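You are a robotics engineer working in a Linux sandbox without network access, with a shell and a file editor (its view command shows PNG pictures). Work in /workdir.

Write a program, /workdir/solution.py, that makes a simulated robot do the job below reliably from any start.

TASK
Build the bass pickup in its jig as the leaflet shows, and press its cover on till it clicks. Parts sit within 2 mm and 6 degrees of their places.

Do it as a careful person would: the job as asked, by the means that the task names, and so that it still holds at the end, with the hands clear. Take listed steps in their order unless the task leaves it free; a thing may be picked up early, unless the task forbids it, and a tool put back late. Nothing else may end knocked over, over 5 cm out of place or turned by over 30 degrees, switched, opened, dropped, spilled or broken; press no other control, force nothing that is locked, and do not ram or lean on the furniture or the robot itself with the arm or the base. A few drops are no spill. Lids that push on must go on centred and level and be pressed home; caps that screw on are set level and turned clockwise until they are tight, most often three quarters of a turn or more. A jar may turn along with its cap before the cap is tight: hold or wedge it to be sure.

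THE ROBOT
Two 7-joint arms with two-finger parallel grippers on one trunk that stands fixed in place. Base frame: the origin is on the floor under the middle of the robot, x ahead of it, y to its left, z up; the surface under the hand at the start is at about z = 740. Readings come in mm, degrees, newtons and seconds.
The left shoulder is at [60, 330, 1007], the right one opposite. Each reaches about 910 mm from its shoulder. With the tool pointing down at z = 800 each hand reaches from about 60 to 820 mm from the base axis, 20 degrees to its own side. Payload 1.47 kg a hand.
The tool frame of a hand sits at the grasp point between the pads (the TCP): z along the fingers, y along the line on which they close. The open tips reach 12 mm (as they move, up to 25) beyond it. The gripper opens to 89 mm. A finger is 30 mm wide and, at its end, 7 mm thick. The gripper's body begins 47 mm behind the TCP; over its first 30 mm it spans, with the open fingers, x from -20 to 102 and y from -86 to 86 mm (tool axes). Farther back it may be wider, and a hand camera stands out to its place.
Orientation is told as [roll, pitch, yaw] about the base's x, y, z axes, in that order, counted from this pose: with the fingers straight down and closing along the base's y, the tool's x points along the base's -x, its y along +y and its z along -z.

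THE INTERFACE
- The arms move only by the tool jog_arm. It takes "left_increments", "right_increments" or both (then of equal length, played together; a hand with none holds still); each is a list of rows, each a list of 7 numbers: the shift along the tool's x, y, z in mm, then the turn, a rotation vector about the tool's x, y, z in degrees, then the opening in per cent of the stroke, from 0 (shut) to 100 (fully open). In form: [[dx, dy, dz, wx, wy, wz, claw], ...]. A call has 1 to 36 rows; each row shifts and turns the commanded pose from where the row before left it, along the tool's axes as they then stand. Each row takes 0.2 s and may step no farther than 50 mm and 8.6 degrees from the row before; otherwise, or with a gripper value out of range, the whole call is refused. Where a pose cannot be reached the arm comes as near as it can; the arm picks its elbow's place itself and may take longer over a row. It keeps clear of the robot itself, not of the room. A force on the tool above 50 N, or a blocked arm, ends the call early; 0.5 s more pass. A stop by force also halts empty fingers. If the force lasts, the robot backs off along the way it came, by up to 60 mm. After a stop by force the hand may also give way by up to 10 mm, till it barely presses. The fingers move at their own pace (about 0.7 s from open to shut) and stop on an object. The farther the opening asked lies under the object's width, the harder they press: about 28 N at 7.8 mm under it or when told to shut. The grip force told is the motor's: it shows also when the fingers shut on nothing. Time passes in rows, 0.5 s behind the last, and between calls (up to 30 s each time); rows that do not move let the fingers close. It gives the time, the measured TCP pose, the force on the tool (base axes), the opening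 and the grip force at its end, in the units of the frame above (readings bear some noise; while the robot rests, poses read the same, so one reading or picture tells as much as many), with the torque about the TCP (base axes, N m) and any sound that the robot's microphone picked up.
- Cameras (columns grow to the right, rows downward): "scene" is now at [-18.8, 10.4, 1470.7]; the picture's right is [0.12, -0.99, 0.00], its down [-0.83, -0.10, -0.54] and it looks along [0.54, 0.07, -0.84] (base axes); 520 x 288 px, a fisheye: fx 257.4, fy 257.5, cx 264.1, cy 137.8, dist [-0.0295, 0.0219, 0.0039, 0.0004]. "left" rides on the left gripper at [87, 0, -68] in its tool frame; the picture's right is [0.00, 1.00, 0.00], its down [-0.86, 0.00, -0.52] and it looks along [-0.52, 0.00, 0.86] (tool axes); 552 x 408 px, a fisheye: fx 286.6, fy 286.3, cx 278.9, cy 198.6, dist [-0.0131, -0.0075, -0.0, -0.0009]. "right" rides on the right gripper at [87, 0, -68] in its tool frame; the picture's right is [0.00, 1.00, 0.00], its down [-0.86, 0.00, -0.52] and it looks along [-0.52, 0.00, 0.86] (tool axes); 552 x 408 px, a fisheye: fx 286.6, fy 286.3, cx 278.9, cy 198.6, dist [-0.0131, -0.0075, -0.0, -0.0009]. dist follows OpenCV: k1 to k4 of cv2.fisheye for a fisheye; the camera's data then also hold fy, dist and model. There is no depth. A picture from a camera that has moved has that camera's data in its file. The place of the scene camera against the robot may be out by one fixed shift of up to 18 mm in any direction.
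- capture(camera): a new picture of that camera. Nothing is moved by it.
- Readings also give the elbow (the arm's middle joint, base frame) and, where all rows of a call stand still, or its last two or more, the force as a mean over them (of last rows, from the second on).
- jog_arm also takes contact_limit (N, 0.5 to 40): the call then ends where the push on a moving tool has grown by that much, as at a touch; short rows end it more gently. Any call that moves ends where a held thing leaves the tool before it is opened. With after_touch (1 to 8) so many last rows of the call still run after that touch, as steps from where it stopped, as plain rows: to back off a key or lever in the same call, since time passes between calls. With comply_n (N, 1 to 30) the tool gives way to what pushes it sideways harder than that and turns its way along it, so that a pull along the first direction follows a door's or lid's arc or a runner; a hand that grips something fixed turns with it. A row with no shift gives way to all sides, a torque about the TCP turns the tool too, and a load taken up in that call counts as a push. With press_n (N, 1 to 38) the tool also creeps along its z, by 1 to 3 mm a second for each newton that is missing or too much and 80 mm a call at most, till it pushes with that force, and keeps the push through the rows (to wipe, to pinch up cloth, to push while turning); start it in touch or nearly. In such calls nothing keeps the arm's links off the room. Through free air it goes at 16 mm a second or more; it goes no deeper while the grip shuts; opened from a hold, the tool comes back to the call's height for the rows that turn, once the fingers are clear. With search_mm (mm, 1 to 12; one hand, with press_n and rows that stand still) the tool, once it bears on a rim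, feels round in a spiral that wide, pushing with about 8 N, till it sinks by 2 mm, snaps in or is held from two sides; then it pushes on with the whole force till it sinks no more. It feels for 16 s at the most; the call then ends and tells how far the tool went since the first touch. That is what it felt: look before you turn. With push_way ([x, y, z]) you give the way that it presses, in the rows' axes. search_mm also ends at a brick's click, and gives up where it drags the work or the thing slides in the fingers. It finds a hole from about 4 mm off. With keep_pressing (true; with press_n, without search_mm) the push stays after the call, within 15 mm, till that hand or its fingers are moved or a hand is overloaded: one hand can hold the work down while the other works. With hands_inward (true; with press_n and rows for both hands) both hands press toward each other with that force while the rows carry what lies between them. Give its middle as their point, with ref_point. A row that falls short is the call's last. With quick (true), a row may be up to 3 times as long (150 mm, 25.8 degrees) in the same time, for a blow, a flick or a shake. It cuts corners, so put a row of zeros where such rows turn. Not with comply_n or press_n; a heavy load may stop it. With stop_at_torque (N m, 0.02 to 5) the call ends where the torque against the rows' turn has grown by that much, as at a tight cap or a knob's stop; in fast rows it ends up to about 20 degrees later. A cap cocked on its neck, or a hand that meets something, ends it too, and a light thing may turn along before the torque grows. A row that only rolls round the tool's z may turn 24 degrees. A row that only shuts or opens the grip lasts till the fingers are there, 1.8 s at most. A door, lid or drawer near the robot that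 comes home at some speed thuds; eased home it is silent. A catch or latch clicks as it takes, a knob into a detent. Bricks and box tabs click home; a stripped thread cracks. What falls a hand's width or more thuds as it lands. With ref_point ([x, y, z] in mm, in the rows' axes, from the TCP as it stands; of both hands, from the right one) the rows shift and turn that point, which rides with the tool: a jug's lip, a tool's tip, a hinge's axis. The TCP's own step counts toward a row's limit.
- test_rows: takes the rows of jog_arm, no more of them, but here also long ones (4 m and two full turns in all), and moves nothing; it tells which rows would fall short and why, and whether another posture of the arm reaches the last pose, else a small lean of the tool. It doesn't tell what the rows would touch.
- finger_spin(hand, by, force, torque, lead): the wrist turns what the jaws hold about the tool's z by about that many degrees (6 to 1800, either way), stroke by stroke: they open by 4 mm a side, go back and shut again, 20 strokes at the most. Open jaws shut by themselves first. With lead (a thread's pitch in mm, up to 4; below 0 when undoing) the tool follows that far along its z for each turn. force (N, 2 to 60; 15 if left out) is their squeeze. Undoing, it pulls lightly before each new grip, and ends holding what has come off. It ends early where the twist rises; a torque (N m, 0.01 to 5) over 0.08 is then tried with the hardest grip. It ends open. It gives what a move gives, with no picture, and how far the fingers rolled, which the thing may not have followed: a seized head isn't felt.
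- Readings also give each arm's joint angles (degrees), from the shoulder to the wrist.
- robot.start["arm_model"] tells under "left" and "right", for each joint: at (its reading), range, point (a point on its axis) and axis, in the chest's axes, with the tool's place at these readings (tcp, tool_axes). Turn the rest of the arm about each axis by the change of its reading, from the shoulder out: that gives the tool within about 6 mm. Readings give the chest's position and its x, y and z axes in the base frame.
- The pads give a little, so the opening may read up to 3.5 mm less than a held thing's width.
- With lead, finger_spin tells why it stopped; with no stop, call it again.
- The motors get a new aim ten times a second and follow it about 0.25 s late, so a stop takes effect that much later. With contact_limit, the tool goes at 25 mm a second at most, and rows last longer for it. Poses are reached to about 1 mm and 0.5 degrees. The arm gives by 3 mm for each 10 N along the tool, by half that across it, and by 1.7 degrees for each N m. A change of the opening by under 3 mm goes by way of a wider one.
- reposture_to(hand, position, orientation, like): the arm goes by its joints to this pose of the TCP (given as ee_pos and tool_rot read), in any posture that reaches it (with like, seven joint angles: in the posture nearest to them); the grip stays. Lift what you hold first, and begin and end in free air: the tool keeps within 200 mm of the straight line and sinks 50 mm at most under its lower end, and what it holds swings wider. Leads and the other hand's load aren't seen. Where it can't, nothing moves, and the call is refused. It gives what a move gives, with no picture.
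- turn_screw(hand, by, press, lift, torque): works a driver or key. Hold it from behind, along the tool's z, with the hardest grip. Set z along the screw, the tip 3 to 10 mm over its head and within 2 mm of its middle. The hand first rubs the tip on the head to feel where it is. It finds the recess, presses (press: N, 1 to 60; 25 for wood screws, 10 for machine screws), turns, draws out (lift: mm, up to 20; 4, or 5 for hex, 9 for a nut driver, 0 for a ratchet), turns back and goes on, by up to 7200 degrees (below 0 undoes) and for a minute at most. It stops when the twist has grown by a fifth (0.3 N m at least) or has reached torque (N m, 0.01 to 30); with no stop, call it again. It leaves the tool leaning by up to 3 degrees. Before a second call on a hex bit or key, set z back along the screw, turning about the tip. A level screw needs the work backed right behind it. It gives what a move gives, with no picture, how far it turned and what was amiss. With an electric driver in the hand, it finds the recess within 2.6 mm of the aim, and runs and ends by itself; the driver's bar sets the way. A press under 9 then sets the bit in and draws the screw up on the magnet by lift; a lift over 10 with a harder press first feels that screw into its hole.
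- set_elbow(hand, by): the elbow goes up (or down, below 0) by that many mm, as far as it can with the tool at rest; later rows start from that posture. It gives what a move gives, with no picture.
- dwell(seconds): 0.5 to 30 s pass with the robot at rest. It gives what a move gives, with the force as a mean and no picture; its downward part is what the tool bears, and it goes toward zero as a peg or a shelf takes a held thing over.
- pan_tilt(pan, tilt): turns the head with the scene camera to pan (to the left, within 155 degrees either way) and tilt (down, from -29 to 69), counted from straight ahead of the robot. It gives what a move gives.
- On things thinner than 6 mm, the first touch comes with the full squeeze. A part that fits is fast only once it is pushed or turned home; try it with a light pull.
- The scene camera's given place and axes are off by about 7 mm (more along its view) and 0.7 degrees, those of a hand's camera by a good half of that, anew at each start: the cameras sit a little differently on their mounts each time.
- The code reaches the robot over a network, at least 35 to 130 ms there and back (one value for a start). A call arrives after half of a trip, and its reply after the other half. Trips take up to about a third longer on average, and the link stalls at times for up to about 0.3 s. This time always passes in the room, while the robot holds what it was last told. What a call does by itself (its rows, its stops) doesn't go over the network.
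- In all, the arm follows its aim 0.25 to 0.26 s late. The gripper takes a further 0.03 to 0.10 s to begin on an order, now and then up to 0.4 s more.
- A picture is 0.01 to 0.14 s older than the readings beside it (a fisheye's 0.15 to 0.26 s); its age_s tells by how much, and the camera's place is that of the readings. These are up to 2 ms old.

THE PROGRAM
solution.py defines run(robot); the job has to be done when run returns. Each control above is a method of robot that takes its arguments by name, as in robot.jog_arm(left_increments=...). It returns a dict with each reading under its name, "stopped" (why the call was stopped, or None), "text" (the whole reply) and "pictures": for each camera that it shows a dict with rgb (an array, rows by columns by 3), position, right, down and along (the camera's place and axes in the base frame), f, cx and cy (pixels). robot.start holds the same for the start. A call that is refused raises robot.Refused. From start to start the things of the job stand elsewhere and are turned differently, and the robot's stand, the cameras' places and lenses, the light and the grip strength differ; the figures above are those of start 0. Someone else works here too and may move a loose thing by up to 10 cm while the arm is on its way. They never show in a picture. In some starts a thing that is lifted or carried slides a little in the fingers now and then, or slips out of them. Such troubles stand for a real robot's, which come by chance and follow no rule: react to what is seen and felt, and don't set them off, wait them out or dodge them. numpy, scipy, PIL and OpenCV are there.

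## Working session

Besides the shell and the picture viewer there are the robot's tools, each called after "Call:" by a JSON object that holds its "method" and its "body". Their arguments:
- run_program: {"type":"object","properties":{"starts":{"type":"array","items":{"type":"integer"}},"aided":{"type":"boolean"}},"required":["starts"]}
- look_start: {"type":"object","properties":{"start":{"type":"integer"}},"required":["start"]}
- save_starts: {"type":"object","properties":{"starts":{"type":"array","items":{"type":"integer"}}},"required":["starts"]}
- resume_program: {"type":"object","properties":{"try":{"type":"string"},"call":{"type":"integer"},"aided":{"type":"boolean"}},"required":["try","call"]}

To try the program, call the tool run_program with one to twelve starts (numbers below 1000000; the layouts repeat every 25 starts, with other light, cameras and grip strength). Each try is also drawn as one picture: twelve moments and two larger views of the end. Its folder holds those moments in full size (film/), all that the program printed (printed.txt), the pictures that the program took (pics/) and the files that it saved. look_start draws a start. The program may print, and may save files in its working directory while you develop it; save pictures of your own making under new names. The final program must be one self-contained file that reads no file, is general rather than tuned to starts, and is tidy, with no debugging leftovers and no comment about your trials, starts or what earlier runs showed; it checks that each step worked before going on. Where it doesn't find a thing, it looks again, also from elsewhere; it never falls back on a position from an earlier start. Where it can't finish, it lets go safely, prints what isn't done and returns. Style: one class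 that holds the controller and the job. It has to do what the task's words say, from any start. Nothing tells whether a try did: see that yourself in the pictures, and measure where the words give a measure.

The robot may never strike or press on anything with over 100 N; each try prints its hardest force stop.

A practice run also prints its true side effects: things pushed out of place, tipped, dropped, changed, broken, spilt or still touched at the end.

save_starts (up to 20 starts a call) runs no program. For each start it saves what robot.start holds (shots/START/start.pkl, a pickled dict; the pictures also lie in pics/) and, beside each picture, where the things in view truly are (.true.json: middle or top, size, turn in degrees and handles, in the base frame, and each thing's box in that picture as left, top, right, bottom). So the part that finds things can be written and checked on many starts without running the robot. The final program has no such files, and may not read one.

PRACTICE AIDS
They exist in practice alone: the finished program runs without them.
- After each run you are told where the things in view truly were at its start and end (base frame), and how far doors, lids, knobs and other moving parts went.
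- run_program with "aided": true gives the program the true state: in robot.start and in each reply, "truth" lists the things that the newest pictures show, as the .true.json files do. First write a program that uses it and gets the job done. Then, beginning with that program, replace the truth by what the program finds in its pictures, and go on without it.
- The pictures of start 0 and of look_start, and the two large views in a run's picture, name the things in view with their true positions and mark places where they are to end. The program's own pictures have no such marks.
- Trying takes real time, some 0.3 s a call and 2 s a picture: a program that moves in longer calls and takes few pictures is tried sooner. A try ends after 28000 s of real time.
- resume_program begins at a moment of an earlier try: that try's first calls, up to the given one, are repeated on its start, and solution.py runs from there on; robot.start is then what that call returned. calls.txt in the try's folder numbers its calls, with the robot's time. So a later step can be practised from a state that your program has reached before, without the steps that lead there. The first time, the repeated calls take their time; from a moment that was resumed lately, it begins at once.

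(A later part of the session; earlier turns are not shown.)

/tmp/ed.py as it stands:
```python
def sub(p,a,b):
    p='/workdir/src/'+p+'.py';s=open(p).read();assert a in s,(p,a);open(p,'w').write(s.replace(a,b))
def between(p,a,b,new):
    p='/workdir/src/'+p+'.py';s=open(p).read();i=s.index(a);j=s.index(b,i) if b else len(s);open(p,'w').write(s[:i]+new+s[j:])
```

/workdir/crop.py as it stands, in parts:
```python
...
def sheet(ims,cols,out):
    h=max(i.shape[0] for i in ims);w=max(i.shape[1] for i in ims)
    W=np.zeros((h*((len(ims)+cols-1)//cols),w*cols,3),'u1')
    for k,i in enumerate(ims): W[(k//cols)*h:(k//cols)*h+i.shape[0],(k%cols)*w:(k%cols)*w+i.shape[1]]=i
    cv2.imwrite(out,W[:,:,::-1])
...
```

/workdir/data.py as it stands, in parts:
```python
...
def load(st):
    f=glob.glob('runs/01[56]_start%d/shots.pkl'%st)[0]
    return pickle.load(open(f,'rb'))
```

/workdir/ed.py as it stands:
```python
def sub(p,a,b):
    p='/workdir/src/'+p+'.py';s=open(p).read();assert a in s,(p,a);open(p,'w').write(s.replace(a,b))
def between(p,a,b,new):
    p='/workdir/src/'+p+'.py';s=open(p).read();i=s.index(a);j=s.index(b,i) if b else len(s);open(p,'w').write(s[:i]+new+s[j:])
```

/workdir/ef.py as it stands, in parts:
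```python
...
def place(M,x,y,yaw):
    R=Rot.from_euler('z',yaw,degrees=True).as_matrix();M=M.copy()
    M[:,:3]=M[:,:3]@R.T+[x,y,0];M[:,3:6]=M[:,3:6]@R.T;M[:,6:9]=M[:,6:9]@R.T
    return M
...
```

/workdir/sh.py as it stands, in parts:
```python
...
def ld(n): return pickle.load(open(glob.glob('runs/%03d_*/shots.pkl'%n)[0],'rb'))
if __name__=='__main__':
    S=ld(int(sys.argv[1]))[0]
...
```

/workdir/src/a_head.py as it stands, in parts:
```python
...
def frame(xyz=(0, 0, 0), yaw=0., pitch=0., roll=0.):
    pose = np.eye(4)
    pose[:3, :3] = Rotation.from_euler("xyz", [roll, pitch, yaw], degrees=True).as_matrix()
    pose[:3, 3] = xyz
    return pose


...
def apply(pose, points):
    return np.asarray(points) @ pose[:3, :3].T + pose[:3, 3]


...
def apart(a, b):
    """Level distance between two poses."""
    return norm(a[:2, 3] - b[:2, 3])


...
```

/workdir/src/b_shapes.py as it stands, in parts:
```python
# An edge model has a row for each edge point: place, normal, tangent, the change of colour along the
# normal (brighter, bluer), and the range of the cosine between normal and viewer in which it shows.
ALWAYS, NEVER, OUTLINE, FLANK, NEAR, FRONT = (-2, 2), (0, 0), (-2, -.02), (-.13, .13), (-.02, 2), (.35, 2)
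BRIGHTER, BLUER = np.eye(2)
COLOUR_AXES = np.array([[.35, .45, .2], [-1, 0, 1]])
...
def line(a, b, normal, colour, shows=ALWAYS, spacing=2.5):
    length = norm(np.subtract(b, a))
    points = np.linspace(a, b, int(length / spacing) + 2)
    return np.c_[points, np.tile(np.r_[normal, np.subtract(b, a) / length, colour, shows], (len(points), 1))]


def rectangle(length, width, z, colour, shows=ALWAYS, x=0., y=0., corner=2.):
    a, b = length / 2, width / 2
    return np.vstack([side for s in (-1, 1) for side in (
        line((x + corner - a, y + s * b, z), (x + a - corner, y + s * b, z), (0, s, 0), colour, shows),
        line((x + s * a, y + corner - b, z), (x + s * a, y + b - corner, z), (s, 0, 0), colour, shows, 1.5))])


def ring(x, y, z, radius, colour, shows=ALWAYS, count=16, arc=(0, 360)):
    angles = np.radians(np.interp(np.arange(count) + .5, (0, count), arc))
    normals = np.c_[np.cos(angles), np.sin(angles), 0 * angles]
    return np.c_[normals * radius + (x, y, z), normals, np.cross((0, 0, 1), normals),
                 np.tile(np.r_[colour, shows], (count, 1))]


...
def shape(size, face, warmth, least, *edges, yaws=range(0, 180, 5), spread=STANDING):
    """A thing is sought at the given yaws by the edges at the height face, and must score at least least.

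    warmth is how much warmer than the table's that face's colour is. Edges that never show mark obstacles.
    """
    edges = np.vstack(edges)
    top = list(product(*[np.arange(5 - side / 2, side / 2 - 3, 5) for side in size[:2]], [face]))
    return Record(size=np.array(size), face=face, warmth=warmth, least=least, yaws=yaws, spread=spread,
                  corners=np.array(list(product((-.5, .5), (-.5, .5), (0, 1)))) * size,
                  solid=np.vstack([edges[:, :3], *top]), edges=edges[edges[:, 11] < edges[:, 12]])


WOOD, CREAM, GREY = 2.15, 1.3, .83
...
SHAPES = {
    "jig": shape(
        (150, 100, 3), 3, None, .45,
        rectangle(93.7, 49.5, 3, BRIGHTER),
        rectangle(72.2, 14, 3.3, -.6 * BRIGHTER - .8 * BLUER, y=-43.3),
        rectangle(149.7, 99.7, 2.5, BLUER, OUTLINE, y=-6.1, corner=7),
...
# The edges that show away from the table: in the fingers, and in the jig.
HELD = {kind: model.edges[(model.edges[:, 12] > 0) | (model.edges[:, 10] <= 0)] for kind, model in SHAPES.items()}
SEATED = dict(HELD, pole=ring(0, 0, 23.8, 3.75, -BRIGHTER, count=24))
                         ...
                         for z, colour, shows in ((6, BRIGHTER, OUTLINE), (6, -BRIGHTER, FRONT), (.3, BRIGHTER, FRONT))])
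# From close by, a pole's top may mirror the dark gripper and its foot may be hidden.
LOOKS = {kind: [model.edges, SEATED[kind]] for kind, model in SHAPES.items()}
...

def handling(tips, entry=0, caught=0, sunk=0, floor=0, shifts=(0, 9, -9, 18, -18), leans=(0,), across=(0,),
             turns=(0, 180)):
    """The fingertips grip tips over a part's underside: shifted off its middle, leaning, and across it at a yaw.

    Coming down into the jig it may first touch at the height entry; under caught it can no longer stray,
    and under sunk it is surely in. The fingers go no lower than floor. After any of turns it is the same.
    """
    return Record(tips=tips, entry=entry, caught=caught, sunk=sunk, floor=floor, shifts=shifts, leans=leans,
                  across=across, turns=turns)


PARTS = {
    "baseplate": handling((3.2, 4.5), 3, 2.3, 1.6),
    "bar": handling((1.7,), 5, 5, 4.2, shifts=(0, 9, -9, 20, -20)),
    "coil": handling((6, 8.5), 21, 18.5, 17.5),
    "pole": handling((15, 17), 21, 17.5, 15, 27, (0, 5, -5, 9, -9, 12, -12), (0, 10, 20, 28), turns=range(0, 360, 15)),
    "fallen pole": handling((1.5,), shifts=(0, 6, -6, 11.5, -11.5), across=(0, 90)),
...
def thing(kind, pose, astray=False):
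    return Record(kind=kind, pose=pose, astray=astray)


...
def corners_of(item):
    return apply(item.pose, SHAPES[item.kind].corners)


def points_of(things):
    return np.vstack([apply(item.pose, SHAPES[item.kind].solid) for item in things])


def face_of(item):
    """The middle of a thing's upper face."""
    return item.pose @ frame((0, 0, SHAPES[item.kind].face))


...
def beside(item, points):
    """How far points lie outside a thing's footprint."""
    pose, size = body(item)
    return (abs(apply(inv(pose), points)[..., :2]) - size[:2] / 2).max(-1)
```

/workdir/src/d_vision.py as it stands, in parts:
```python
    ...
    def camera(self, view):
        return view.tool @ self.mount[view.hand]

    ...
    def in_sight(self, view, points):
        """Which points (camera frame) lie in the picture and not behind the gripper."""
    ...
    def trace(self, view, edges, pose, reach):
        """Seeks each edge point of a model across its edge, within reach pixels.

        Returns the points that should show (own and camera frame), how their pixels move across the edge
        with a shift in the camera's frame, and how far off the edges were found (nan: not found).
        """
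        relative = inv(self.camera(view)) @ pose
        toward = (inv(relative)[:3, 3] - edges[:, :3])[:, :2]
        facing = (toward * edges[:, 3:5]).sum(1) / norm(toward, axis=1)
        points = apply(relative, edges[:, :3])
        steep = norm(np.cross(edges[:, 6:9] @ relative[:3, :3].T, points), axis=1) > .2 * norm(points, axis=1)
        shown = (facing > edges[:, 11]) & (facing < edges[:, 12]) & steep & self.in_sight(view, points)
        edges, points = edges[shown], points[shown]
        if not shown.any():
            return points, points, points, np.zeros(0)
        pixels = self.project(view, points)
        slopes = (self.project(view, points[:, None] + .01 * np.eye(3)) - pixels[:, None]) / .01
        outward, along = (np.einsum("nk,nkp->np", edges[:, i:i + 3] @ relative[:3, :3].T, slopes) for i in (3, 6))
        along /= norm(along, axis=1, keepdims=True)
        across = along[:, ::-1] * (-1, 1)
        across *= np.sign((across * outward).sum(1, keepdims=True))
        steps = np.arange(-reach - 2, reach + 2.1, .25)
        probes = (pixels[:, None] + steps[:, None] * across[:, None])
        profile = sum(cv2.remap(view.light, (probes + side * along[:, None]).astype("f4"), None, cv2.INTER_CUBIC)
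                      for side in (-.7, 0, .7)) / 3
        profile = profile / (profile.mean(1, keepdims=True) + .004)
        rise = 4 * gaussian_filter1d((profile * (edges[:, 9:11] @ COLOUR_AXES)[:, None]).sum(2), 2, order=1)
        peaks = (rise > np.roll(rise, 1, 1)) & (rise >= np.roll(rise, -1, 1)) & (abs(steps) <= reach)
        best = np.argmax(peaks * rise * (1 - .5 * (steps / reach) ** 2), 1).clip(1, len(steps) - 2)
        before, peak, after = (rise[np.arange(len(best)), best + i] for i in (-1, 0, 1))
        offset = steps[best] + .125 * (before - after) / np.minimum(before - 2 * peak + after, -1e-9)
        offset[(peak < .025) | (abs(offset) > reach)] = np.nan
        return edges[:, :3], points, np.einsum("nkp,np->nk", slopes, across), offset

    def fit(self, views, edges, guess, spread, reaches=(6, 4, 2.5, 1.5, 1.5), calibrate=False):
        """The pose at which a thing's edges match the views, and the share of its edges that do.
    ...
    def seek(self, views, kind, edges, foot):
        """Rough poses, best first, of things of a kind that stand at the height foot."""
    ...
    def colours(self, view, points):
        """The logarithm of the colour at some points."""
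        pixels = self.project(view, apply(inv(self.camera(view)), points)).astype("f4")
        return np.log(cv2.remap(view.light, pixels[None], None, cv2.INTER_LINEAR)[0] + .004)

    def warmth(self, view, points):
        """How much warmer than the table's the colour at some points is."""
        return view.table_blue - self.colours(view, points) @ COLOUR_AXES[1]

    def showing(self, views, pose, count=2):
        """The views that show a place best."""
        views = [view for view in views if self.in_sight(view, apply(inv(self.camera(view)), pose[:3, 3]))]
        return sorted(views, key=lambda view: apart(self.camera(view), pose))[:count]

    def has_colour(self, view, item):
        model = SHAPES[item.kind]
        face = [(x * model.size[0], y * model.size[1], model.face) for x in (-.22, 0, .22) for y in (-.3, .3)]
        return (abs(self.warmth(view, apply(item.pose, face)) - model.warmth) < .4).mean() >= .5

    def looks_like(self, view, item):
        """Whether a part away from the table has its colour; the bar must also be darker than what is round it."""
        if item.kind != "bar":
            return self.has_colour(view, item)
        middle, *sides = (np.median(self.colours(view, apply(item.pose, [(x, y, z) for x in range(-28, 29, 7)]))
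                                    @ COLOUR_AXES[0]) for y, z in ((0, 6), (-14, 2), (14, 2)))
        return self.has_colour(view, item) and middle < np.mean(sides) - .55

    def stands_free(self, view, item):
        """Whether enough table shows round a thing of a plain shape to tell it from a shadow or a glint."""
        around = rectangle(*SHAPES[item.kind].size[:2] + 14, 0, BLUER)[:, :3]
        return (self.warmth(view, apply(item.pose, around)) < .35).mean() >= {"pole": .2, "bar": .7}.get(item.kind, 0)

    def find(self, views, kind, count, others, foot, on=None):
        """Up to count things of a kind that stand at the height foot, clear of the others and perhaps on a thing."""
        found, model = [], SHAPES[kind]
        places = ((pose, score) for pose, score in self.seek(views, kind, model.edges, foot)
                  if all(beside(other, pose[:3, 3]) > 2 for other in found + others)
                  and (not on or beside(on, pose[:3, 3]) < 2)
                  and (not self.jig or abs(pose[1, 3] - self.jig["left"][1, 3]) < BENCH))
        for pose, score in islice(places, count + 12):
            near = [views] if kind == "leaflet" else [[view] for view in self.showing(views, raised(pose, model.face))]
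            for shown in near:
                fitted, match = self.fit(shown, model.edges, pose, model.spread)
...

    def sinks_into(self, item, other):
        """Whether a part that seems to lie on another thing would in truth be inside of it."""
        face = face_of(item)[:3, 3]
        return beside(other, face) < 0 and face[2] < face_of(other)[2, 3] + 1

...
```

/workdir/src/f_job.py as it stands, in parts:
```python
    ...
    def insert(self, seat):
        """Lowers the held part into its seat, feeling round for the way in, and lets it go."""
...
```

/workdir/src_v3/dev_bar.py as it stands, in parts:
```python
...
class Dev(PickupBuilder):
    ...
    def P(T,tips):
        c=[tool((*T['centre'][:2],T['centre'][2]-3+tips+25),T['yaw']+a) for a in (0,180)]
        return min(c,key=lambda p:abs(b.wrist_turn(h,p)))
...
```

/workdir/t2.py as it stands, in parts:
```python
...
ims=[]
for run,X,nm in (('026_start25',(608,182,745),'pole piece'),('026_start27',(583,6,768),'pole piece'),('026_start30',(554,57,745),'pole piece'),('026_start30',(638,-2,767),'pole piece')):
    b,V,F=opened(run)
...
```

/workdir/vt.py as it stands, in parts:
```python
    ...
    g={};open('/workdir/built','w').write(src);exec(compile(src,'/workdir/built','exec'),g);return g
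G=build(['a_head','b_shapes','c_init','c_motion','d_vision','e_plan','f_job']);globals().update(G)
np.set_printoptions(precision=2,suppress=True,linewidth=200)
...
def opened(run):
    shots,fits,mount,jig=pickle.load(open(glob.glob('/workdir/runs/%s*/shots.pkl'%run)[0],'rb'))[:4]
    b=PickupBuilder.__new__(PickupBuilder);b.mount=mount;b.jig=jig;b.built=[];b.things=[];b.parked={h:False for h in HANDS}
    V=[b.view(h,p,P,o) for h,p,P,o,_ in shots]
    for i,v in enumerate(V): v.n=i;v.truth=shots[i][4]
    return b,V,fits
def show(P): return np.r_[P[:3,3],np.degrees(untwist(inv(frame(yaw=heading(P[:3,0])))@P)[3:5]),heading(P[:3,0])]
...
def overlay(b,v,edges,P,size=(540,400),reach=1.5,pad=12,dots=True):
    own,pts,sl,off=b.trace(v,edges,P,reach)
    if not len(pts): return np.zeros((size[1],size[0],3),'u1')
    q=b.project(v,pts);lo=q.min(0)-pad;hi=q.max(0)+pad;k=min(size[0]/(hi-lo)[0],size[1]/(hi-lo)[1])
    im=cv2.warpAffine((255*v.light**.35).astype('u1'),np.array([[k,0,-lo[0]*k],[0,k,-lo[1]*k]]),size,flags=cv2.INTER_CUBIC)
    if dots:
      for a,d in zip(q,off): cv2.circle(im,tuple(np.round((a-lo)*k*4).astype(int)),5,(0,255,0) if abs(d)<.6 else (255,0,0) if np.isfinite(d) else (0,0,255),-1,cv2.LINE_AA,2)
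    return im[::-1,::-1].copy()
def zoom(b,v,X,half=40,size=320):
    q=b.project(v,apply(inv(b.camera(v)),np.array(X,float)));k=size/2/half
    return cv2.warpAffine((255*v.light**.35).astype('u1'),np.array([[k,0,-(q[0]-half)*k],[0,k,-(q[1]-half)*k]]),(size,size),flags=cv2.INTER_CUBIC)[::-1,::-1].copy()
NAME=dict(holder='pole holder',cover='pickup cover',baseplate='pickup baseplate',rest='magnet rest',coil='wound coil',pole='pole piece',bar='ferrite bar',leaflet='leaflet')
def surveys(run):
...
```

View /workdir/v/a.png

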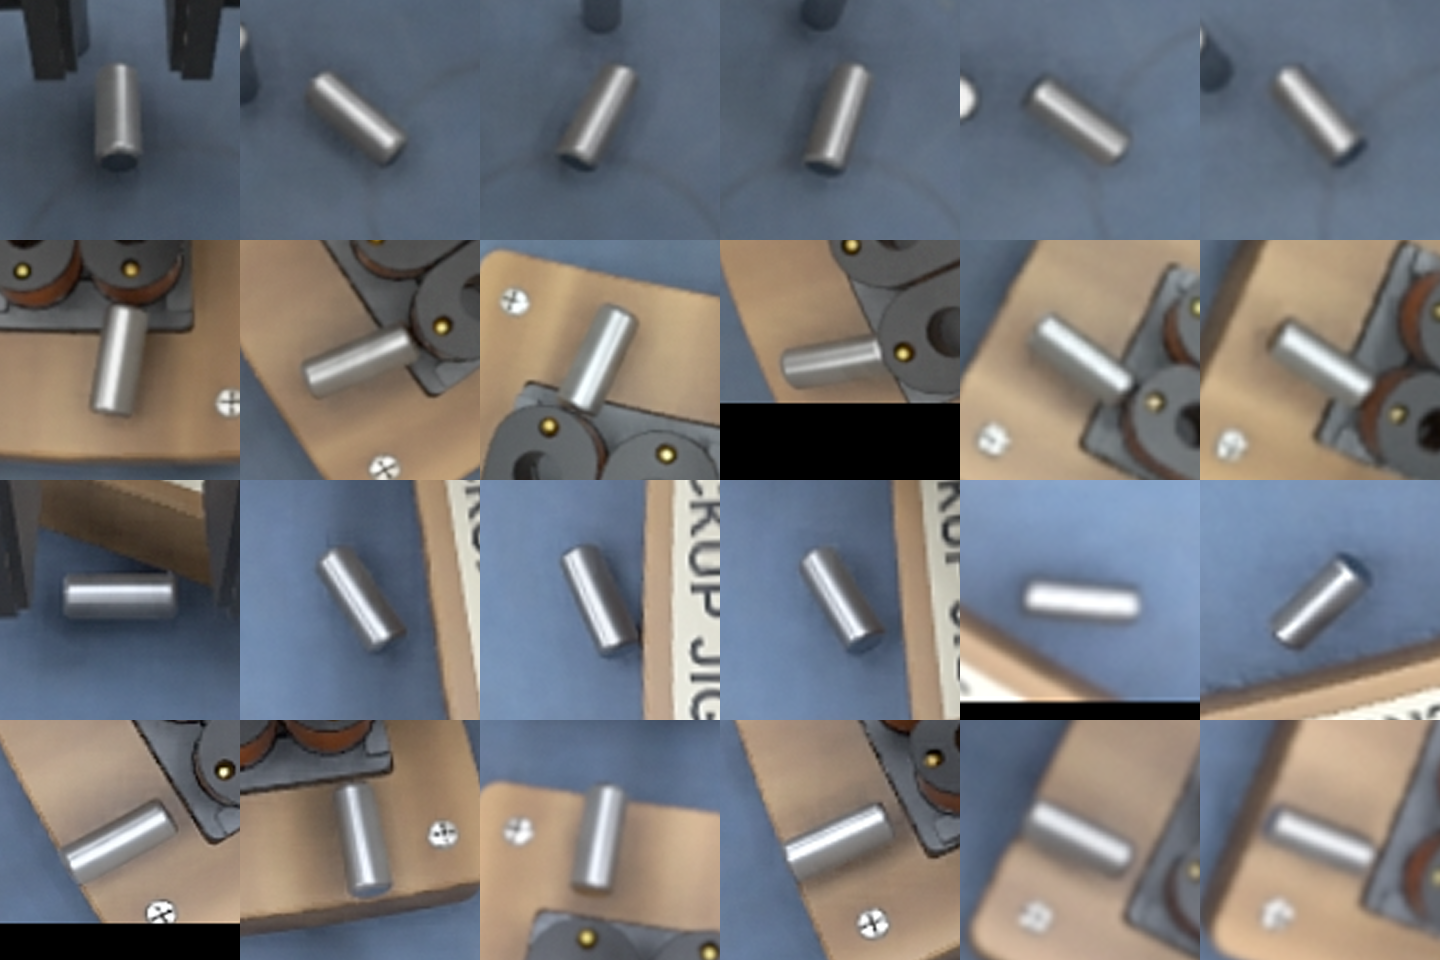

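```bash
cd /workdir; cat > t.py <<'EOF'
from ed import *
sub('b_shapes',"normal (brighter, bluer), and","normal (brighter, bluer, less grey), and")
sub('b_shapes',"BRIGHTER, BLUER = np.eye(2)","BRIGHTER, BLUER, TINTED = np.eye(3)")
sub('b_shapes',"edges=edges[edges[:, 11] < edges[:, 12]]","edges=edges[edges[:, -2] < edges[:, -1]]")
sub('b_shapes',"(model.edges[:, 12] > 0)","(model.edges[:, -1] > 0)")
between('b_shapes',"# From close by, a pole's top","def handling(",'''SEATED["bar"] = np.vstack([rectangle(68, 11.2, 6, BRIGHTER, OUTLINE, corner=1.5),
                           rectangle(69, 12, 3, BRIGHTER, NEAR, corner=1.5)])
# The ways that a part may look from close by: a pole's top may mirror the dark gripper and its foot may be hidden.
LOOKS = {kind: [model.edges, SEATED[kind]] for kind, model in SHAPES.items()}
LOOKS["pole"].insert(1, np.vstack([ring(0, 0, 23.5, 4.4, BLUER, count=24), SHAPES["pole"].edges[24:]]))
LOOKS["fallen pole"] = [np.vstack(
    [line((-10, 4.6 * y, 4.75 + 4.6 * z), (10, 4.6 * y, 4.75 + 4.6 * z), (0, y, z), TINTED, FLANK)
     for y, z in ring(0, 0, 0, 1, TINTED, count=24)[:, :2]]
    + [line((s * 11.8, -2.5, 8.7), (s * 11.8, 2.5, 8.7), (s, 0, 0), .6 * (TINTED - BRIGHTER), spacing=1.2)
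       for s in (-1, 1)])]
# How well the rough pose of a part that may lie anyhow is known.
ASTRAY = {"pole": (3, 3, 8, .1, .1, .1), "fallen pole": (3, 3, 8, .1, 4, 8), "bar": (4, 4, 8, .1, 6, 4)}


''')
sub('d_vision','''        toward = (inv(relative)[:3, 3] - edges[:, :3])[:, :2]
        facing = (toward * edges[:, 3:5]).sum(1) / norm(toward, axis=1)''','''        toward = (inv(relative)[:3, 3] - edges[:, :3]) * (1, 1, edges[:, 5].any())
        facing = (toward * edges[:, 3:6]).sum(1) / norm(toward, axis=1)''')
sub('d_vision',"(facing > edges[:, 11]) & (facing < edges[:, 12])","(facing > edges[:, -2]) & (facing < edges[:, -1])")
sub('d_vision','''        profile = profile / (profile.mean(1, keepdims=True) + .004)
        rise = 4 * gaussian_filter1d((profile * (edges[:, 9:11] @ COLOUR_AXES)[:, None]).sum(2), 2, order=1)''','''        tint = abs(view.table_blue - np.log(profile.clip(0) + .004) @ COLOUR_AXES[1] - GREY)
        profile = np.dstack([profile / (profile.mean(1, keepdims=True) + .004) @ COLOUR_AXES.T, tint])
        rise = 4 * gaussian_filter1d((profile * edges[:, None, 9:12]).sum(2), 2, order=1)''')
between('d_vision','    def looks_like','    def stands_free','''    def looks_like(self, view, item):
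        """Whether a part has its colour; the bar must also be dark, and a fallen pole gleam from end to end."""
        def brightness(points):
            return self.colours(view, apply(item.pose, points)) @ COLOUR_AXES[0]

        if item.kind == "fallen pole":
            ray = apply(inv(item.pose), self.camera(view)[:3, 3])
            ray /= norm(ray[1:])
            across, crest = np.array([0, ray[2], -ray[1]]), ray * (0, 4.5, 4.5) + (0, 0, 4.75)
            points = [crest + (x, 0, 0) + y * across for x in (-16, -8, -4, 0, 4, 8, 16) for y in np.linspace(-4, 4, 9)]
            bright = brightness(points).reshape(7, 9)
            gleam = bright[:, 2:-2].max(1)
            grey = abs(self.warmth(view, apply(item.pose, points)) - GREY).reshape(7, 9)[:, 2:-2] < .4
            return (grey[1:-1].mean() > .8 and np.ptp(gleam[1:-1]) < .6
                    and np.median(gleam[1:-1, None] - bright[1:-1, ::8], 0).min() > .3
                    and all(gleam[i] < gleam[3] - .5 or grey[i].mean() < .5 for i in (0, -1)))
        if item.kind == "bar":
            middle, *sides = (np.median(brightness([(x, y, z) for x in range(-28, 29, 7)]))
                              for y, z in ((0, 6), (-14, 2), (14, 2)))
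            return self.has_colour(view, item) and middle < np.mean(sides) - .55
        return self.has_colour(view, item)

''')
between('d_vision','    def sinks_into',None,'''    def rests(self, item, others):
        """Whether a part could lie as it seems to: neither inside of the other things nor afloat over them."""
        table, points = self.table("left"), points_of(others)
        under = [face_of(other)[2, 3] for other in others if beside(other, item.pose[:3, 3]) < -3
                 and not (item.kind in ("pole", "cover") and other.kind in ("coil", "pole"))]
        support = points[beside(item, points) < 3, 2].max(initial=table)
        return (item.pose[2, 2] > .6 and item.pose[2, 3] > max(under + [table]) - 4.5
                and table - 4 < corners_of(item)[:, 2].min() < support + 4)

    def search(self, views, kind, others, count):
        """Parts of a kind that lie anyhow, as after a fall, each with how well it matches in count views."""
        twins = [face_of(other)[:3, 3] for other in others if other.kind in kind]
        face, spread = frame((0, 0, SHAPES[kind].face)), ASTRAY.get(kind, (4, 4, 8, 6, 6, 4))
        looks, places, found = LOOKS[kind][-2:] if kind == "bar" else LOOKS[kind][-1:], [], []
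        for view, dz in product(views, (0, 10, 20, 30, 40)):
            eye = self.camera(view)[:3, 3]
            for pose, score in self.seek([view], kind, SEATED[kind], self.table(view.hand) + dz)[:20]:
                ray = (pose @ face)[:3, 3] - eye
                if (all(norm(np.cross(ray, twin - eye)) > 7 * norm(ray) for twin in twins)
                        and self.looks_like(view, thing(kind, pose))):
                    places.append((score - min(apart(pose, self.lost), 200) / 1000, view, pose))
        slants = [(0, 0)] + [(0, s * 15) for s in (-1, 1) if spread[3] > 5] + [(s * 15, 0) for s in (-1, 1) if spread[4] > 5]
        for score, view, pose in sorted(places, key=lambda place: -place[0])[:30]:
            shown = self.showing([other for other in views if other.hand == view.hand], pose, count)
            for edges, slant in product(looks, slants * (len(shown) > 1)):
                guess = self.fit([view], edges, pose @ face @ frame((0, 0, 0), 0, *slant) @ inv(face), spread)[0]
                fitted, match = self.fit(shown, edges, guess, spread, (8, 6, 4, 2.5, 1.5, 1.5))
                item = thing(kind, fitted, astray=True)
                if (match > .4 and self.rests(item, others)
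                        and sum(self.looks_like(other, item) for other in shown) > len(shown) / 2):
                    found.append((match, item))
        return found

''')
EOF
python3 t.py; cat > se.py <<'EOF'
from vt import *
from multiprocessing import Pool
def cases(pat,count,kinds=None,limit=99):
    out=[]
    for d in sorted(glob.glob('/workdir/runs/%s*'%pat)):
        run=d.split('/')[-1];st=pickle.load(open(d+'/shots.pkl','rb'))[4];seen=set();n={}
        for kind,ids,others,c,lost in st:
            k=kind.split()[-1]
            if c==count and (not kinds or k in kinds) and (k,ids[0]) not in seen and ids:
                seen.add((k,ids[0]));n[k]=n.get(k,0)+1
                if n[k]<=limit: out.append((run,k,ids,others,c,lost))
    return out
C={}
def truth(V,kind,others):
    T=[]
    for v in V:
        for t in v.truth:
            if t['name']==NAME[kind] and not any(norm(np.subtract(u['centre'],t['centre']))<5 for u in T) and not any(k==kind and norm(P[:2,3]-t['centre'][:2])<4 for k,P in others): T.append(t)
    return T
def one(c):
    run,kind,ids,others,count,lost=c
    if run not in C: C.clear();C[run]=opened(run)
    b,V,F=C[run];b.lost=lost;VV=[V[i] for i in ids];O=[thing(k,P) for k,P in others];t0=time.time()
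    r=sorted([e for f in PARTS if kind in f for e in b.search(VV,f,O,count)],key=lambda e:-e[0]);u=[]
    for m,i in r:
        if all(apart(i.pose,j.pose)>4 for _,j in u): u.append((m,i))
    T=truth(VV,kind,others);s='%s %s v%d %ds T%s'%(run,kind,ids[0],time.time()-t0,[[int(x) for x in t['centre']+[t['yaw'],t['tilt']]] for t in T])
    for m,i in u[:2]:
        c=apply(i.pose,(0,0,SHAPES[i.kind].size[2]/2));d=min([norm(c-t['centre']) for t in T]+[99])
        s+=' | %s %.2f %s'%('OK%.1f'%d if d<4 else 'BAD',m,'' if d<1.5 else i.kind[0]+str(np.round(np.r_[c,show(i.pose)[3:]]).astype(int).tolist()))
    return s
if __name__=='__main__':
    cs=cases(sys.argv[1],int(sys.argv[2]),sys.argv[3].split(','),int(sys.argv[4]))
    cv2.setNumThreads(1)
    with Pool(2) as p:
        for s in p.imap(one,cs,chunksize=max(1,len(cs)//8)): print(s,flush=True)
EOF
OMP_NUM_THREADS=1 OPENBLAS_NUM_THREADS=1 timeout 560 python3 se.py 026 3 pole 12 | sed 's/026_start//'
```

```text
Traceback (most recent call last):
  File "/workdir/se.py", line 33, in <module>
    cs=cases(sys.argv[1],int(sys.argv[2]),sys.argv[3].split(','),int(sys.argv[4]))
  File "/workdir/se.py", line 9, in cases
    if c==count and (not kinds or k in kinds) and (k,ids[0]) not in seen and ids:
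                                                     ~~~^^^
IndexError: list index out of range
```

```bash
cd /workdir; sed -i 's/ and (k,ids\[0\]) not in seen and ids:/ and ids and (k,ids[0]) not in seen:/' se.py; OMP_NUM_THREADS=1 OPENBLAS_NUM_THREADS=1 timeout 560 python3 se.py 026 3 pole 12 | sed 's/026_start//'
```

```text
25 pole v128 7s T[[608, 182, 745, 121, 90]] | OK0.3 0.84  | BAD 0.51 p[616, 170, 755, 0, 0, 0]
25 pole v131 6s T[[608, 182, 745, 121, 90]]
25 pole v134 7s T[[608, 182, 745, 121, 90]] | OK0.8 0.75  | BAD 0.48 p[669, 101, 779, 0, 0, 0]
25 pole v137 6s T[[608, 182, 745, 121, 90]] | OK1.0 0.86  | BAD 0.53 p[615, 167, 751, 0, 0, 0]
25 pole v140 6s T[[608, 182, 745, 121, 90]]
25 pole v162 6s T[[502, 0, 745, 135, 90]] | OK1.3 0.79 
25 pole v165 6s T[[502, 0, 745, 135, 90]] | OK1.1 0.83 
25 pole v168 6s T[[502, 0, 745, 135, 90]]
25 pole v171 6s T[[502, 0, 745, 135, 90]] | OK1.1 0.76 
27 pole v167 6s T[[583, 6, 768, -10, 96]] | OK0.9 0.64  | BAD 0.44 p[590, 16, 770, 0, 0, 0]
27 pole v170 7s T[[583, 6, 768, -10, 96]] | OK1.3 0.64 
27 pole v173 6s T[[583, 6, 768, -10, 96]] | OK0.8 0.58  | BAD 0.44 p[572, 96, 775, 0, 0, 0]
27 pole v176 6s T[[583, 6, 768, -10, 96]] | OK1.0 0.59  | BAD 0.43 p[588, 17, 773, 0, 0, 0]
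27 pole v197 6s T[[583, 6, 768, -10, 96]] | OK2.0 0.69 f[584, 7, 770, 1, -13, 77] | BAD 0.46 p[600, 72, 783, 0, 0, 0]
27 pole v200 6s T[[583, 6, 768, -10, 96]]
27 pole v203 7s T[[583, 6, 768, -10, 96]] | OK0.8 0.65  | BAD 0.42 p[603, 56, 794, 0, 0, 0]
27 pole v206 6s T[[583, 6, 768, -10, 96]]
27 pole v209 6s T[[583, 6, 768, -10, 96]] | OK2.0 0.60 f[584, 6, 766, 0, 2, 78] | BAD 0.42 p[584, -2, 773, 0, 0, 0]
27 pole v230 5s T[[583, 6, 768, -10, 96]]
27 pole v233 5s T[[583, 6, 768, -10, 96]]
27 pole v236 5s T[[583, 6, 768, -10, 96]]
30 pole v146 6s T[[554, 57, 745, -154, 90]] | OK1.1 0.76  | BAD 0.49 p[645, 75, 790, 0, 0, 0]
30 pole v149 7s T[[554, 57, 745, -154, 90]] | OK1.6 0.60 f[555, 56, 746, 0, 7, 118] | BAD 0.46 p[561, 56, 753, 0, 0, 0]
30 pole v152 6s T[[554, 57, 745, -154, 90]] | OK1.5 0.71  | BAD 0.51 p[623, 19, 791, 0, 0, 0]
30 pole v155 7s T[[554, 57, 745, -154, 90]] | OK0.9 0.65  | BAD 0.53 p[632, 104, 784, 0, 0, 0]
30 pole v158 5s T[[554, 57, 745, -154, 90]] | BAD 0.45 p[543, 31, 754, 0, 0, 0]
30 pole v179 6s T[[554, 57, 745, -154, 90]] | BAD 0.47 p[644, 23, 791, 0, 0, 0] | BAD 0.44 p[606, 66, 776, 0, 0, 0]
30 pole v198 6s T[[554, 57, 745, -154, 90]] | BAD 0.49 p[632, 17, 785, 0, 0, 0] | BAD 0.47 p[633, 96, 773, 0, 0, 0]
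30 pole v201 6s T[[554, 57, 745, -154, 90]]
30 pole v204 7s T[[554, 57, 745, -154, 90]] | OK1.4 0.67  | BAD 0.43 p[622, 73, 784, 0, 0, 0]
30 pole v207 7s T[[554, 57, 745, -154, 90]] | OK1.5 0.62 f[555, 56, 746, 0, 8, 119] | BAD 0.51 p[558, 60, 751, 0, 0, 0]
30 pole v210 6s T[[554, 57, 745, -154, 90]] | BAD 0.49 p[650, 75, 791, 0, 0, 0] | BAD 0.47 p[645, 96, 775, 0, 0, 0]
30 pole v236 6s T[[525, -30, 745, -45, 90]] | OK1.0 0.75 
```

```bash
cd /workdir; cat > t.py <<'EOF'
from ed import *
sub('b_shapes','"fallen pole": (3, 3, 8, .1, 4, 8)','"fallen pole": (3, 3, 8, .1, .1, 8)')
EOF
python3 t.py; export OMP_NUM_THREADS=1 OPENBLAS_NUM_THREADS=1; timeout 280 python3 se.py 026 3 bar,coil,baseplate 3 | sed 's/026_start//'; timeout 290 python3 se.py 026 2 pole 3 | sed 's/026_start//'
```

```text
25 bar v52 28s T[[674, 60, 764, -90, 0]] | BAD 0.76 b[675, 65, 765, 0, 0, 90] | BAD 0.75 b[675, 55, 765, 0, -1, 90]
25 coil v80 24s T[[687, 60, 773, 90, 0]] | OK1.0 0.94  | BAD 0.67 c[687, 41, 774, 1, 0, 90]
26 baseplate v37 38s T[[675, -40, 770, -90, 0]] | OK0.5 0.90  | BAD 0.54 b[675, -21, 770, 0, 0, 90]
26 bar v62 29s T[[674, -40, 764, -89, 0]] | BAD 0.66 b[675, -24, 764, 0, -1, 90] | BAD 0.59 b[725, -57, 763, 0, 1, 90]
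26 coil v89 23s T[[620, 79, 751, -30, 90]]
26 coil v92 22s T[[620, 79, 751, -30, 90]]
26 coil v95 20s T[[620, 79, 751, -30, 90]]
27 baseplate v37 35s T[[478, 143, 762, 169, 15]] | OK1.0 0.91  | BAD 0.56 b[495, 140, 766, 0, 14, 169]
27 bar v63 27s T[[576, 60, 764, -90, 0]] | BAD 0.77 b[576, 55, 764, 0, 0, 90] | BAD 0.72 b[576, 69, 764, 0, -1, 90]
27 bar v88 28s T[[574, 60, 764, -90, 0]] | BAD 0.81 b[574, 56, 764, 0, 0, 90] | BAD 0.78 b[574, 65, 764, 0, 0, 90]
29 bar v43 26s T[[517, -23, 757, -96, 0]] | OK0.5 0.92  | BAD 0.80 b[516, -28, 757, 0, 0, 84]
29 coil v69 24s T[[706, 6, 771, 90, 16]] | OK0.7 0.77  | BAD 0.55 c[706, 25, 771, 14, 0, 91]
29 coil v94 23s T[[704, 10, 772, 90, 19]] | OK0.2 0.81  | BAD 0.56 c[704, -9, 772, 16, 0, 90]
29 coil v119 23s T[[704, 11, 772, 90, 20]] | OK0.6 0.82  | BAD 0.55 c[704, 30, 772, 15, 0, 90]
30 baseplate v37 36s T[[560, 141, 771, -30, 9]] | OK0.4 0.91  | BAD 0.59 b[544, 151, 768, 0, 9, 150]
30 bar v63 27s T[[624, 60, 764, -90, 0]] | OK0.6 0.94  | BAD 0.81 b[625, 55, 764, 0, 0, 90]
30 coil v87 23s T[[636, 60, 773, -90, 0]] | OK1.1 0.95  | BAD 0.68 c[636, 41, 774, 1, 0, 90]
30 coil v122 23s T[[613, 60, 773, 90, 0]] | OK1.1 0.95  | BAD 0.69 c[613, 79, 774, 1, 0, 90]
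25 pole v112 22s T[[608, 182, 745, 121, 90]] | BAD 0.71 p[432, -66, 750, 0, 0, 0] | OK1.4 0.67 
25 pole v146 21s T[[502, 0, 745, 135, 90]] | OK2.7 0.79 f[502, 1, 742, 0, 0, 45] | BAD 0.79 p[433, -66, 754, 0, 0, 0]
27 pole v151 23s T[[583, 6, 768, -10, 96]] | OK2.3 0.70 f[584, 5, 770, 0, 0, 82] | BAD 0.52 p[571, 25, 773, 0, 0, 0]
27 pole v181 26s T[[583, 6, 768, -10, 96]] | OK3.8 0.73 f[584, 5, 771, 0, 0, 81] | BAD 0.69 p[331, -254, 755, 0, 0, 0]
27 pole v214 27s T[[583, 6, 768, -10, 96]] | OK2.8 0.70 f[584, 5, 771, 0, 0, 83] | BAD 0.65 p[320, -51, 750, 0, 0, 0]
30 pole v130 27s T[[554, 57, 745, -154, 90]] | OK1.5 0.86 
30 pole v182 21s T[[554, 57, 745, -154, 90]] | OK1.4 0.85  | BAD 0.77 p[369, -111, 755, 0, 0, 0]
30 pole v220 22s T[[525, -30, 745, -45, 90]] | BAD 0.81 p[368, -111, 752, 0, 0, 0] | OK0.7 0.66 
```

```bash
cd /workdir; cat > t2.py <<'EOF'
from se import *
ims=[]
for run,kind,ids,others,c,lost in cases('026',3,['bar'],1):
    b,V,F=opened(run);O=[thing(k,P) for k,P in others];VV=[V[i] for i in ids]
    t=truth(VV,'bar',[])[0];P=frame(np.array(t['centre'])-(0,0,3),t['yaw'])
    for E in LOOKS['bar']:
        Q,m=b.fit(VV,E,P,ASTRAY['bar']);it=thing('bar',Q)
        br=[[round(float(np.median(b.colours(v,apply(Q,[(x,y,z) for x in range(-28,29,7)]))@COLOUR_AXES[0])),2) for y,z in ((0,6),(-14,2),(14,2))] for v in VV]
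        print(run,show(Q),round(m,2),b.rests(it,O),[bool(b.has_colour(v,it)) for v in VV],br)
    if len(ims)<12: ims+=[overlay(b,v,E,Q,(400,260),pad=25,dots=False) for v in VV]
sheet(ims,3,'v/a.png')
EOF
python3 t2.py
```

```text
026_start25 [674.66  60.05 761.4   -0.01  -0.74 -89.77] 0.71 True [True, True, True] [[-3.58, -3.1, -3.07], [-3.58, -3.25, -2.98], [-3.75, -3.03, -2.82]]
026_start25 [674.87  59.87 761.46  -0.    -0.21 -89.98] 0.89 True [True, True, True] [[-3.58, -3.11, -3.03], [-3.58, -3.23, -2.97], [-3.75, -3.02, -2.86]]
026_start26 [674.53 -40.29 760.8   -0.01   0.28 -89.93] 0.67 False [True, True, True] [[-3.06, -2.36, -2.21], [-3.15, -2.47, -2.23], [-3.09, -2.47, -2.7]]
026_start26 [674.64 -40.03 760.86   0.    -0.23 -90.13] 0.87 False [True, True, True] [[-3.05, -2.32, -2.18], [-3.14, -2.49, -2.22], [-3.1, -2.56, -2.7]]
026_start27 [575.62  60.36 760.57  -0.01  -0.2  -90.42] 0.61 True [True, True, True] [[-3.42, -2.8, -2.94], [-3.32, -2.91, -2.76], [-3.5, -3.01, -2.7]]
026_start27 [575.57  60.38 760.72   0.    -0.39 -90.25] 0.89 True [True, True, True] [[-3.41, -2.79, -2.95], [-3.32, -2.94, -2.76], [-3.5, -3.04, -2.71]]
026_start29 [516.71 -22.86 753.78  -0.    -0.38 -96.06] 0.9 True [True, True, True] [[-3.52, -2.23, -2.38], [-3.65, -2.33, -2.61], [-3.38, -2.07, -2.73]]
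026_start29 [516.82 -23.04 753.58  -0.    -0.14 -96.07] 0.91 True [True, True, True] [[-3.52, -2.23, -2.37], [-3.65, -2.35, -2.58], [-3.37, -2.07, -2.69]]
026_start30 [624.32  59.86 761.06  -0.01   0.23 -89.91] 0.83 True [True, True, True] [[-3.24, -2.61, -2.45], [-3.34, -3.07, -2.41], [-3.57, -2.7, -2.63]]
026_start30 [624.55  59.72 761.07  -0.01   0.48 -89.96] 0.92 True [True, True, True] [[-3.24, -2.64, -2.45], [-3.34, -3.04, -2.38], [-3.55, -2.66, -2.67]]
026_start31 [625.12  10.7  760.29  -0.01   0.19 -90.15] 0.59 True [True, True, True] [[-3.03, -2.91, -2.6], [-3.1, -3.22, -2.35], [-3.26, -2.7, -2.44]]
026_start31 [625.21  10.48 760.48   0.     0.47 -90.37] 0.89 True [True, True, True] [[-3.05, -3.13, -2.56], [-3.1, -3.12, -2.37], [-3.26, -2.69, -2.42]]
```

View /workdir/v/a.png

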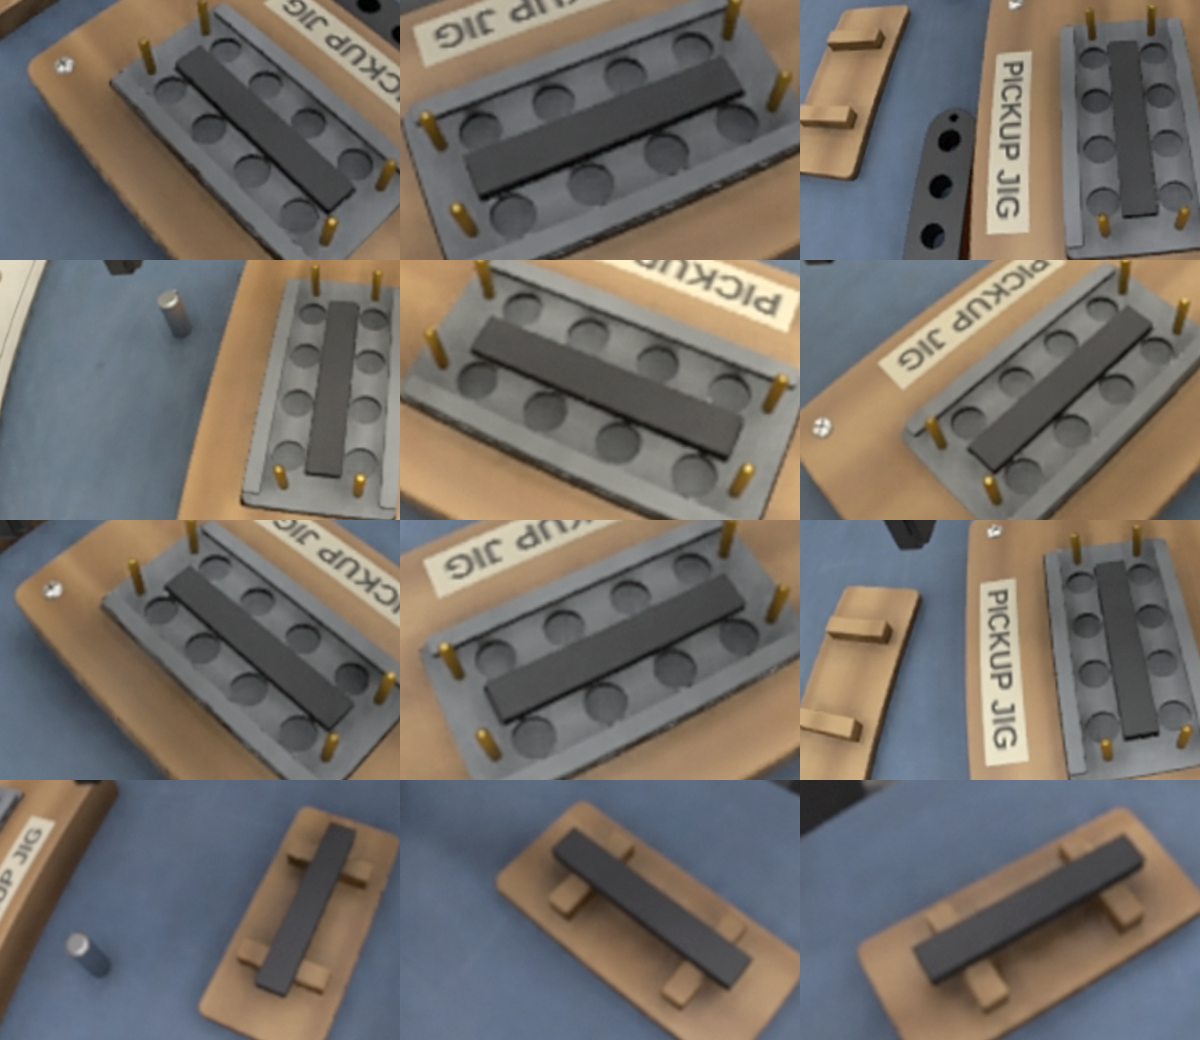

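```bash
cd /workdir; cat > t2.py <<'EOF'
from se import *
ring_=rectangle(80,37,3,BLUER)[:,:3]
def c(b,v,Q):
    f=lambda p:b.colours(v,apply(Q,p))@COLOUR_AXES[0]
    return round(float(np.median(f([(x,0,6) for x in range(-28,29,7)]))-np.median(f(ring_))),2)
for d in sorted(glob.glob('runs/026*')+glob.glob('runs/024*')[:6]):
    run=d.split('/')[-1];b,V,F=opened(run);J=b.jig['left'];E=[];S=[]
    for v in V:
        near=[t for t in v.truth if norm(J[:2,3]-t['centre'][:2])<30];n=sorted(t['name'] for t in near)
        Q=b.jig[v.hand]@frame((0,0,2))
        if v.opening>80 and b.in_sight(v,apply(inv(b.camera(v))@Q,ring_)).mean()>.8 and apart(b.camera(v),J)<130:
            if n==['pickup baseplate'] and near[0]['tilt']<1: E.append(c(b,v,Q))
            if n==['ferrite bar','pickup baseplate']: S.append(c(b,v,Q))
    print(run,'empty',sorted(E)[:4],'bar',sorted(S)[-4:],sorted(S)[:1])
EOF
python3 t2.py
```

```text
024_start51 empty [0.35] bar [-0.99] [-0.99]
024_start52 empty [-0.29] bar [-1.3] [-1.3]
024_start56 empty [0.25] bar [-1.05, -1.04, -1.01, -0.94] [-1.06]
024_start59 empty [0.05] bar [-1.38] [-1.38]
024_start60 empty [-0.18] bar [-1.29] [-1.29]
024_start61 empty [0.22] bar [-1.39] [-1.39]
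026_start25 empty [0.15] bar [-0.95, -0.95, -0.86, -0.8] [-1.15]
026_start26 empty [-0.11, -0.05, 0.03, 0.07] bar [-0.8, -0.79, -0.77, -0.71] [-1.27]
026_start27 empty [0.22] bar [-0.89, -0.84, -0.83, -0.71] [-1.25]
026_start29 empty [0.08, 0.16, 0.17] bar [-0.62, -0.61, -0.54, -0.25] [-1.1]
026_start30 empty [-0.04] bar [-1.02, -1.01, -0.97, -0.82] [-1.14]
026_start31 empty [0.1] bar [-0.73, -0.72, -0.71, -0.68] [-1.2]
```

```bash
cd /workdir; cat > t2.py <<'EOF'
from vt import *
ims=[]
X=(620,79,751);b,V,F=opened('026_start26')
S=[v for v in V if any(t['name']=='wound coil' and norm(np.subtract(t['centre'],X))<2.5 for t in v.truth) and b.in_sight(v,apply(inv(b.camera(v)),np.array(X,float)))]
S.sort(key=lambda v:norm(b.camera(v)[:3,3]-X));out=[]
for v in S:
    if all(norm(b.camera(v)[:3,3]-b.camera(u)[:3,3])>45 for u in out): out.append(v)
out=out[:4]+[v for v in out if b.camera(v)[2,3]>990][:2]
print([(v.n,int(norm(b.camera(v)[:3,3]-X))) for v in out])
ims+=[zoom(b,v,X,287*55/norm(b.camera(v)[:3,3]-X),330) for v in out]
P=frame((620,79,740),-30)
for v in out: print(b.warmth(v,apply(P,[(x,0,20) for x in (-20,0,20)])))
b,V,F=opened('026_start25')
for X in ((591,40,746),(699,322,746)):
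  S=[v for v in V if any(t['name']=='wound coil' and norm(np.subtract(t['centre'],X))<2.5 for t in v.truth) and b.in_sight(v,apply(inv(b.camera(v)),np.array(X,float)))]
  S.sort(key=lambda v:norm(b.camera(v)[:3,3]-X));ims+=[zoom(b,v,X,287*55/norm(b.camera(v)[:3,3]-X),330) for v in S[1:2]]
sheet(ims,4,'v/a.png')
EOF
python3 t2.py
```

```text
[(173, 156), (89, 170), (100, 176), (91, 189), (181, 254), (139, 259)]
[0.64 1.93 2.84]
[3.55 3.55 3.55]
[3.52 3.   1.72]
[3.25 3.69 3.72]
[3.45 3.48 3.59]
[2.29 2.47 2.87]
```

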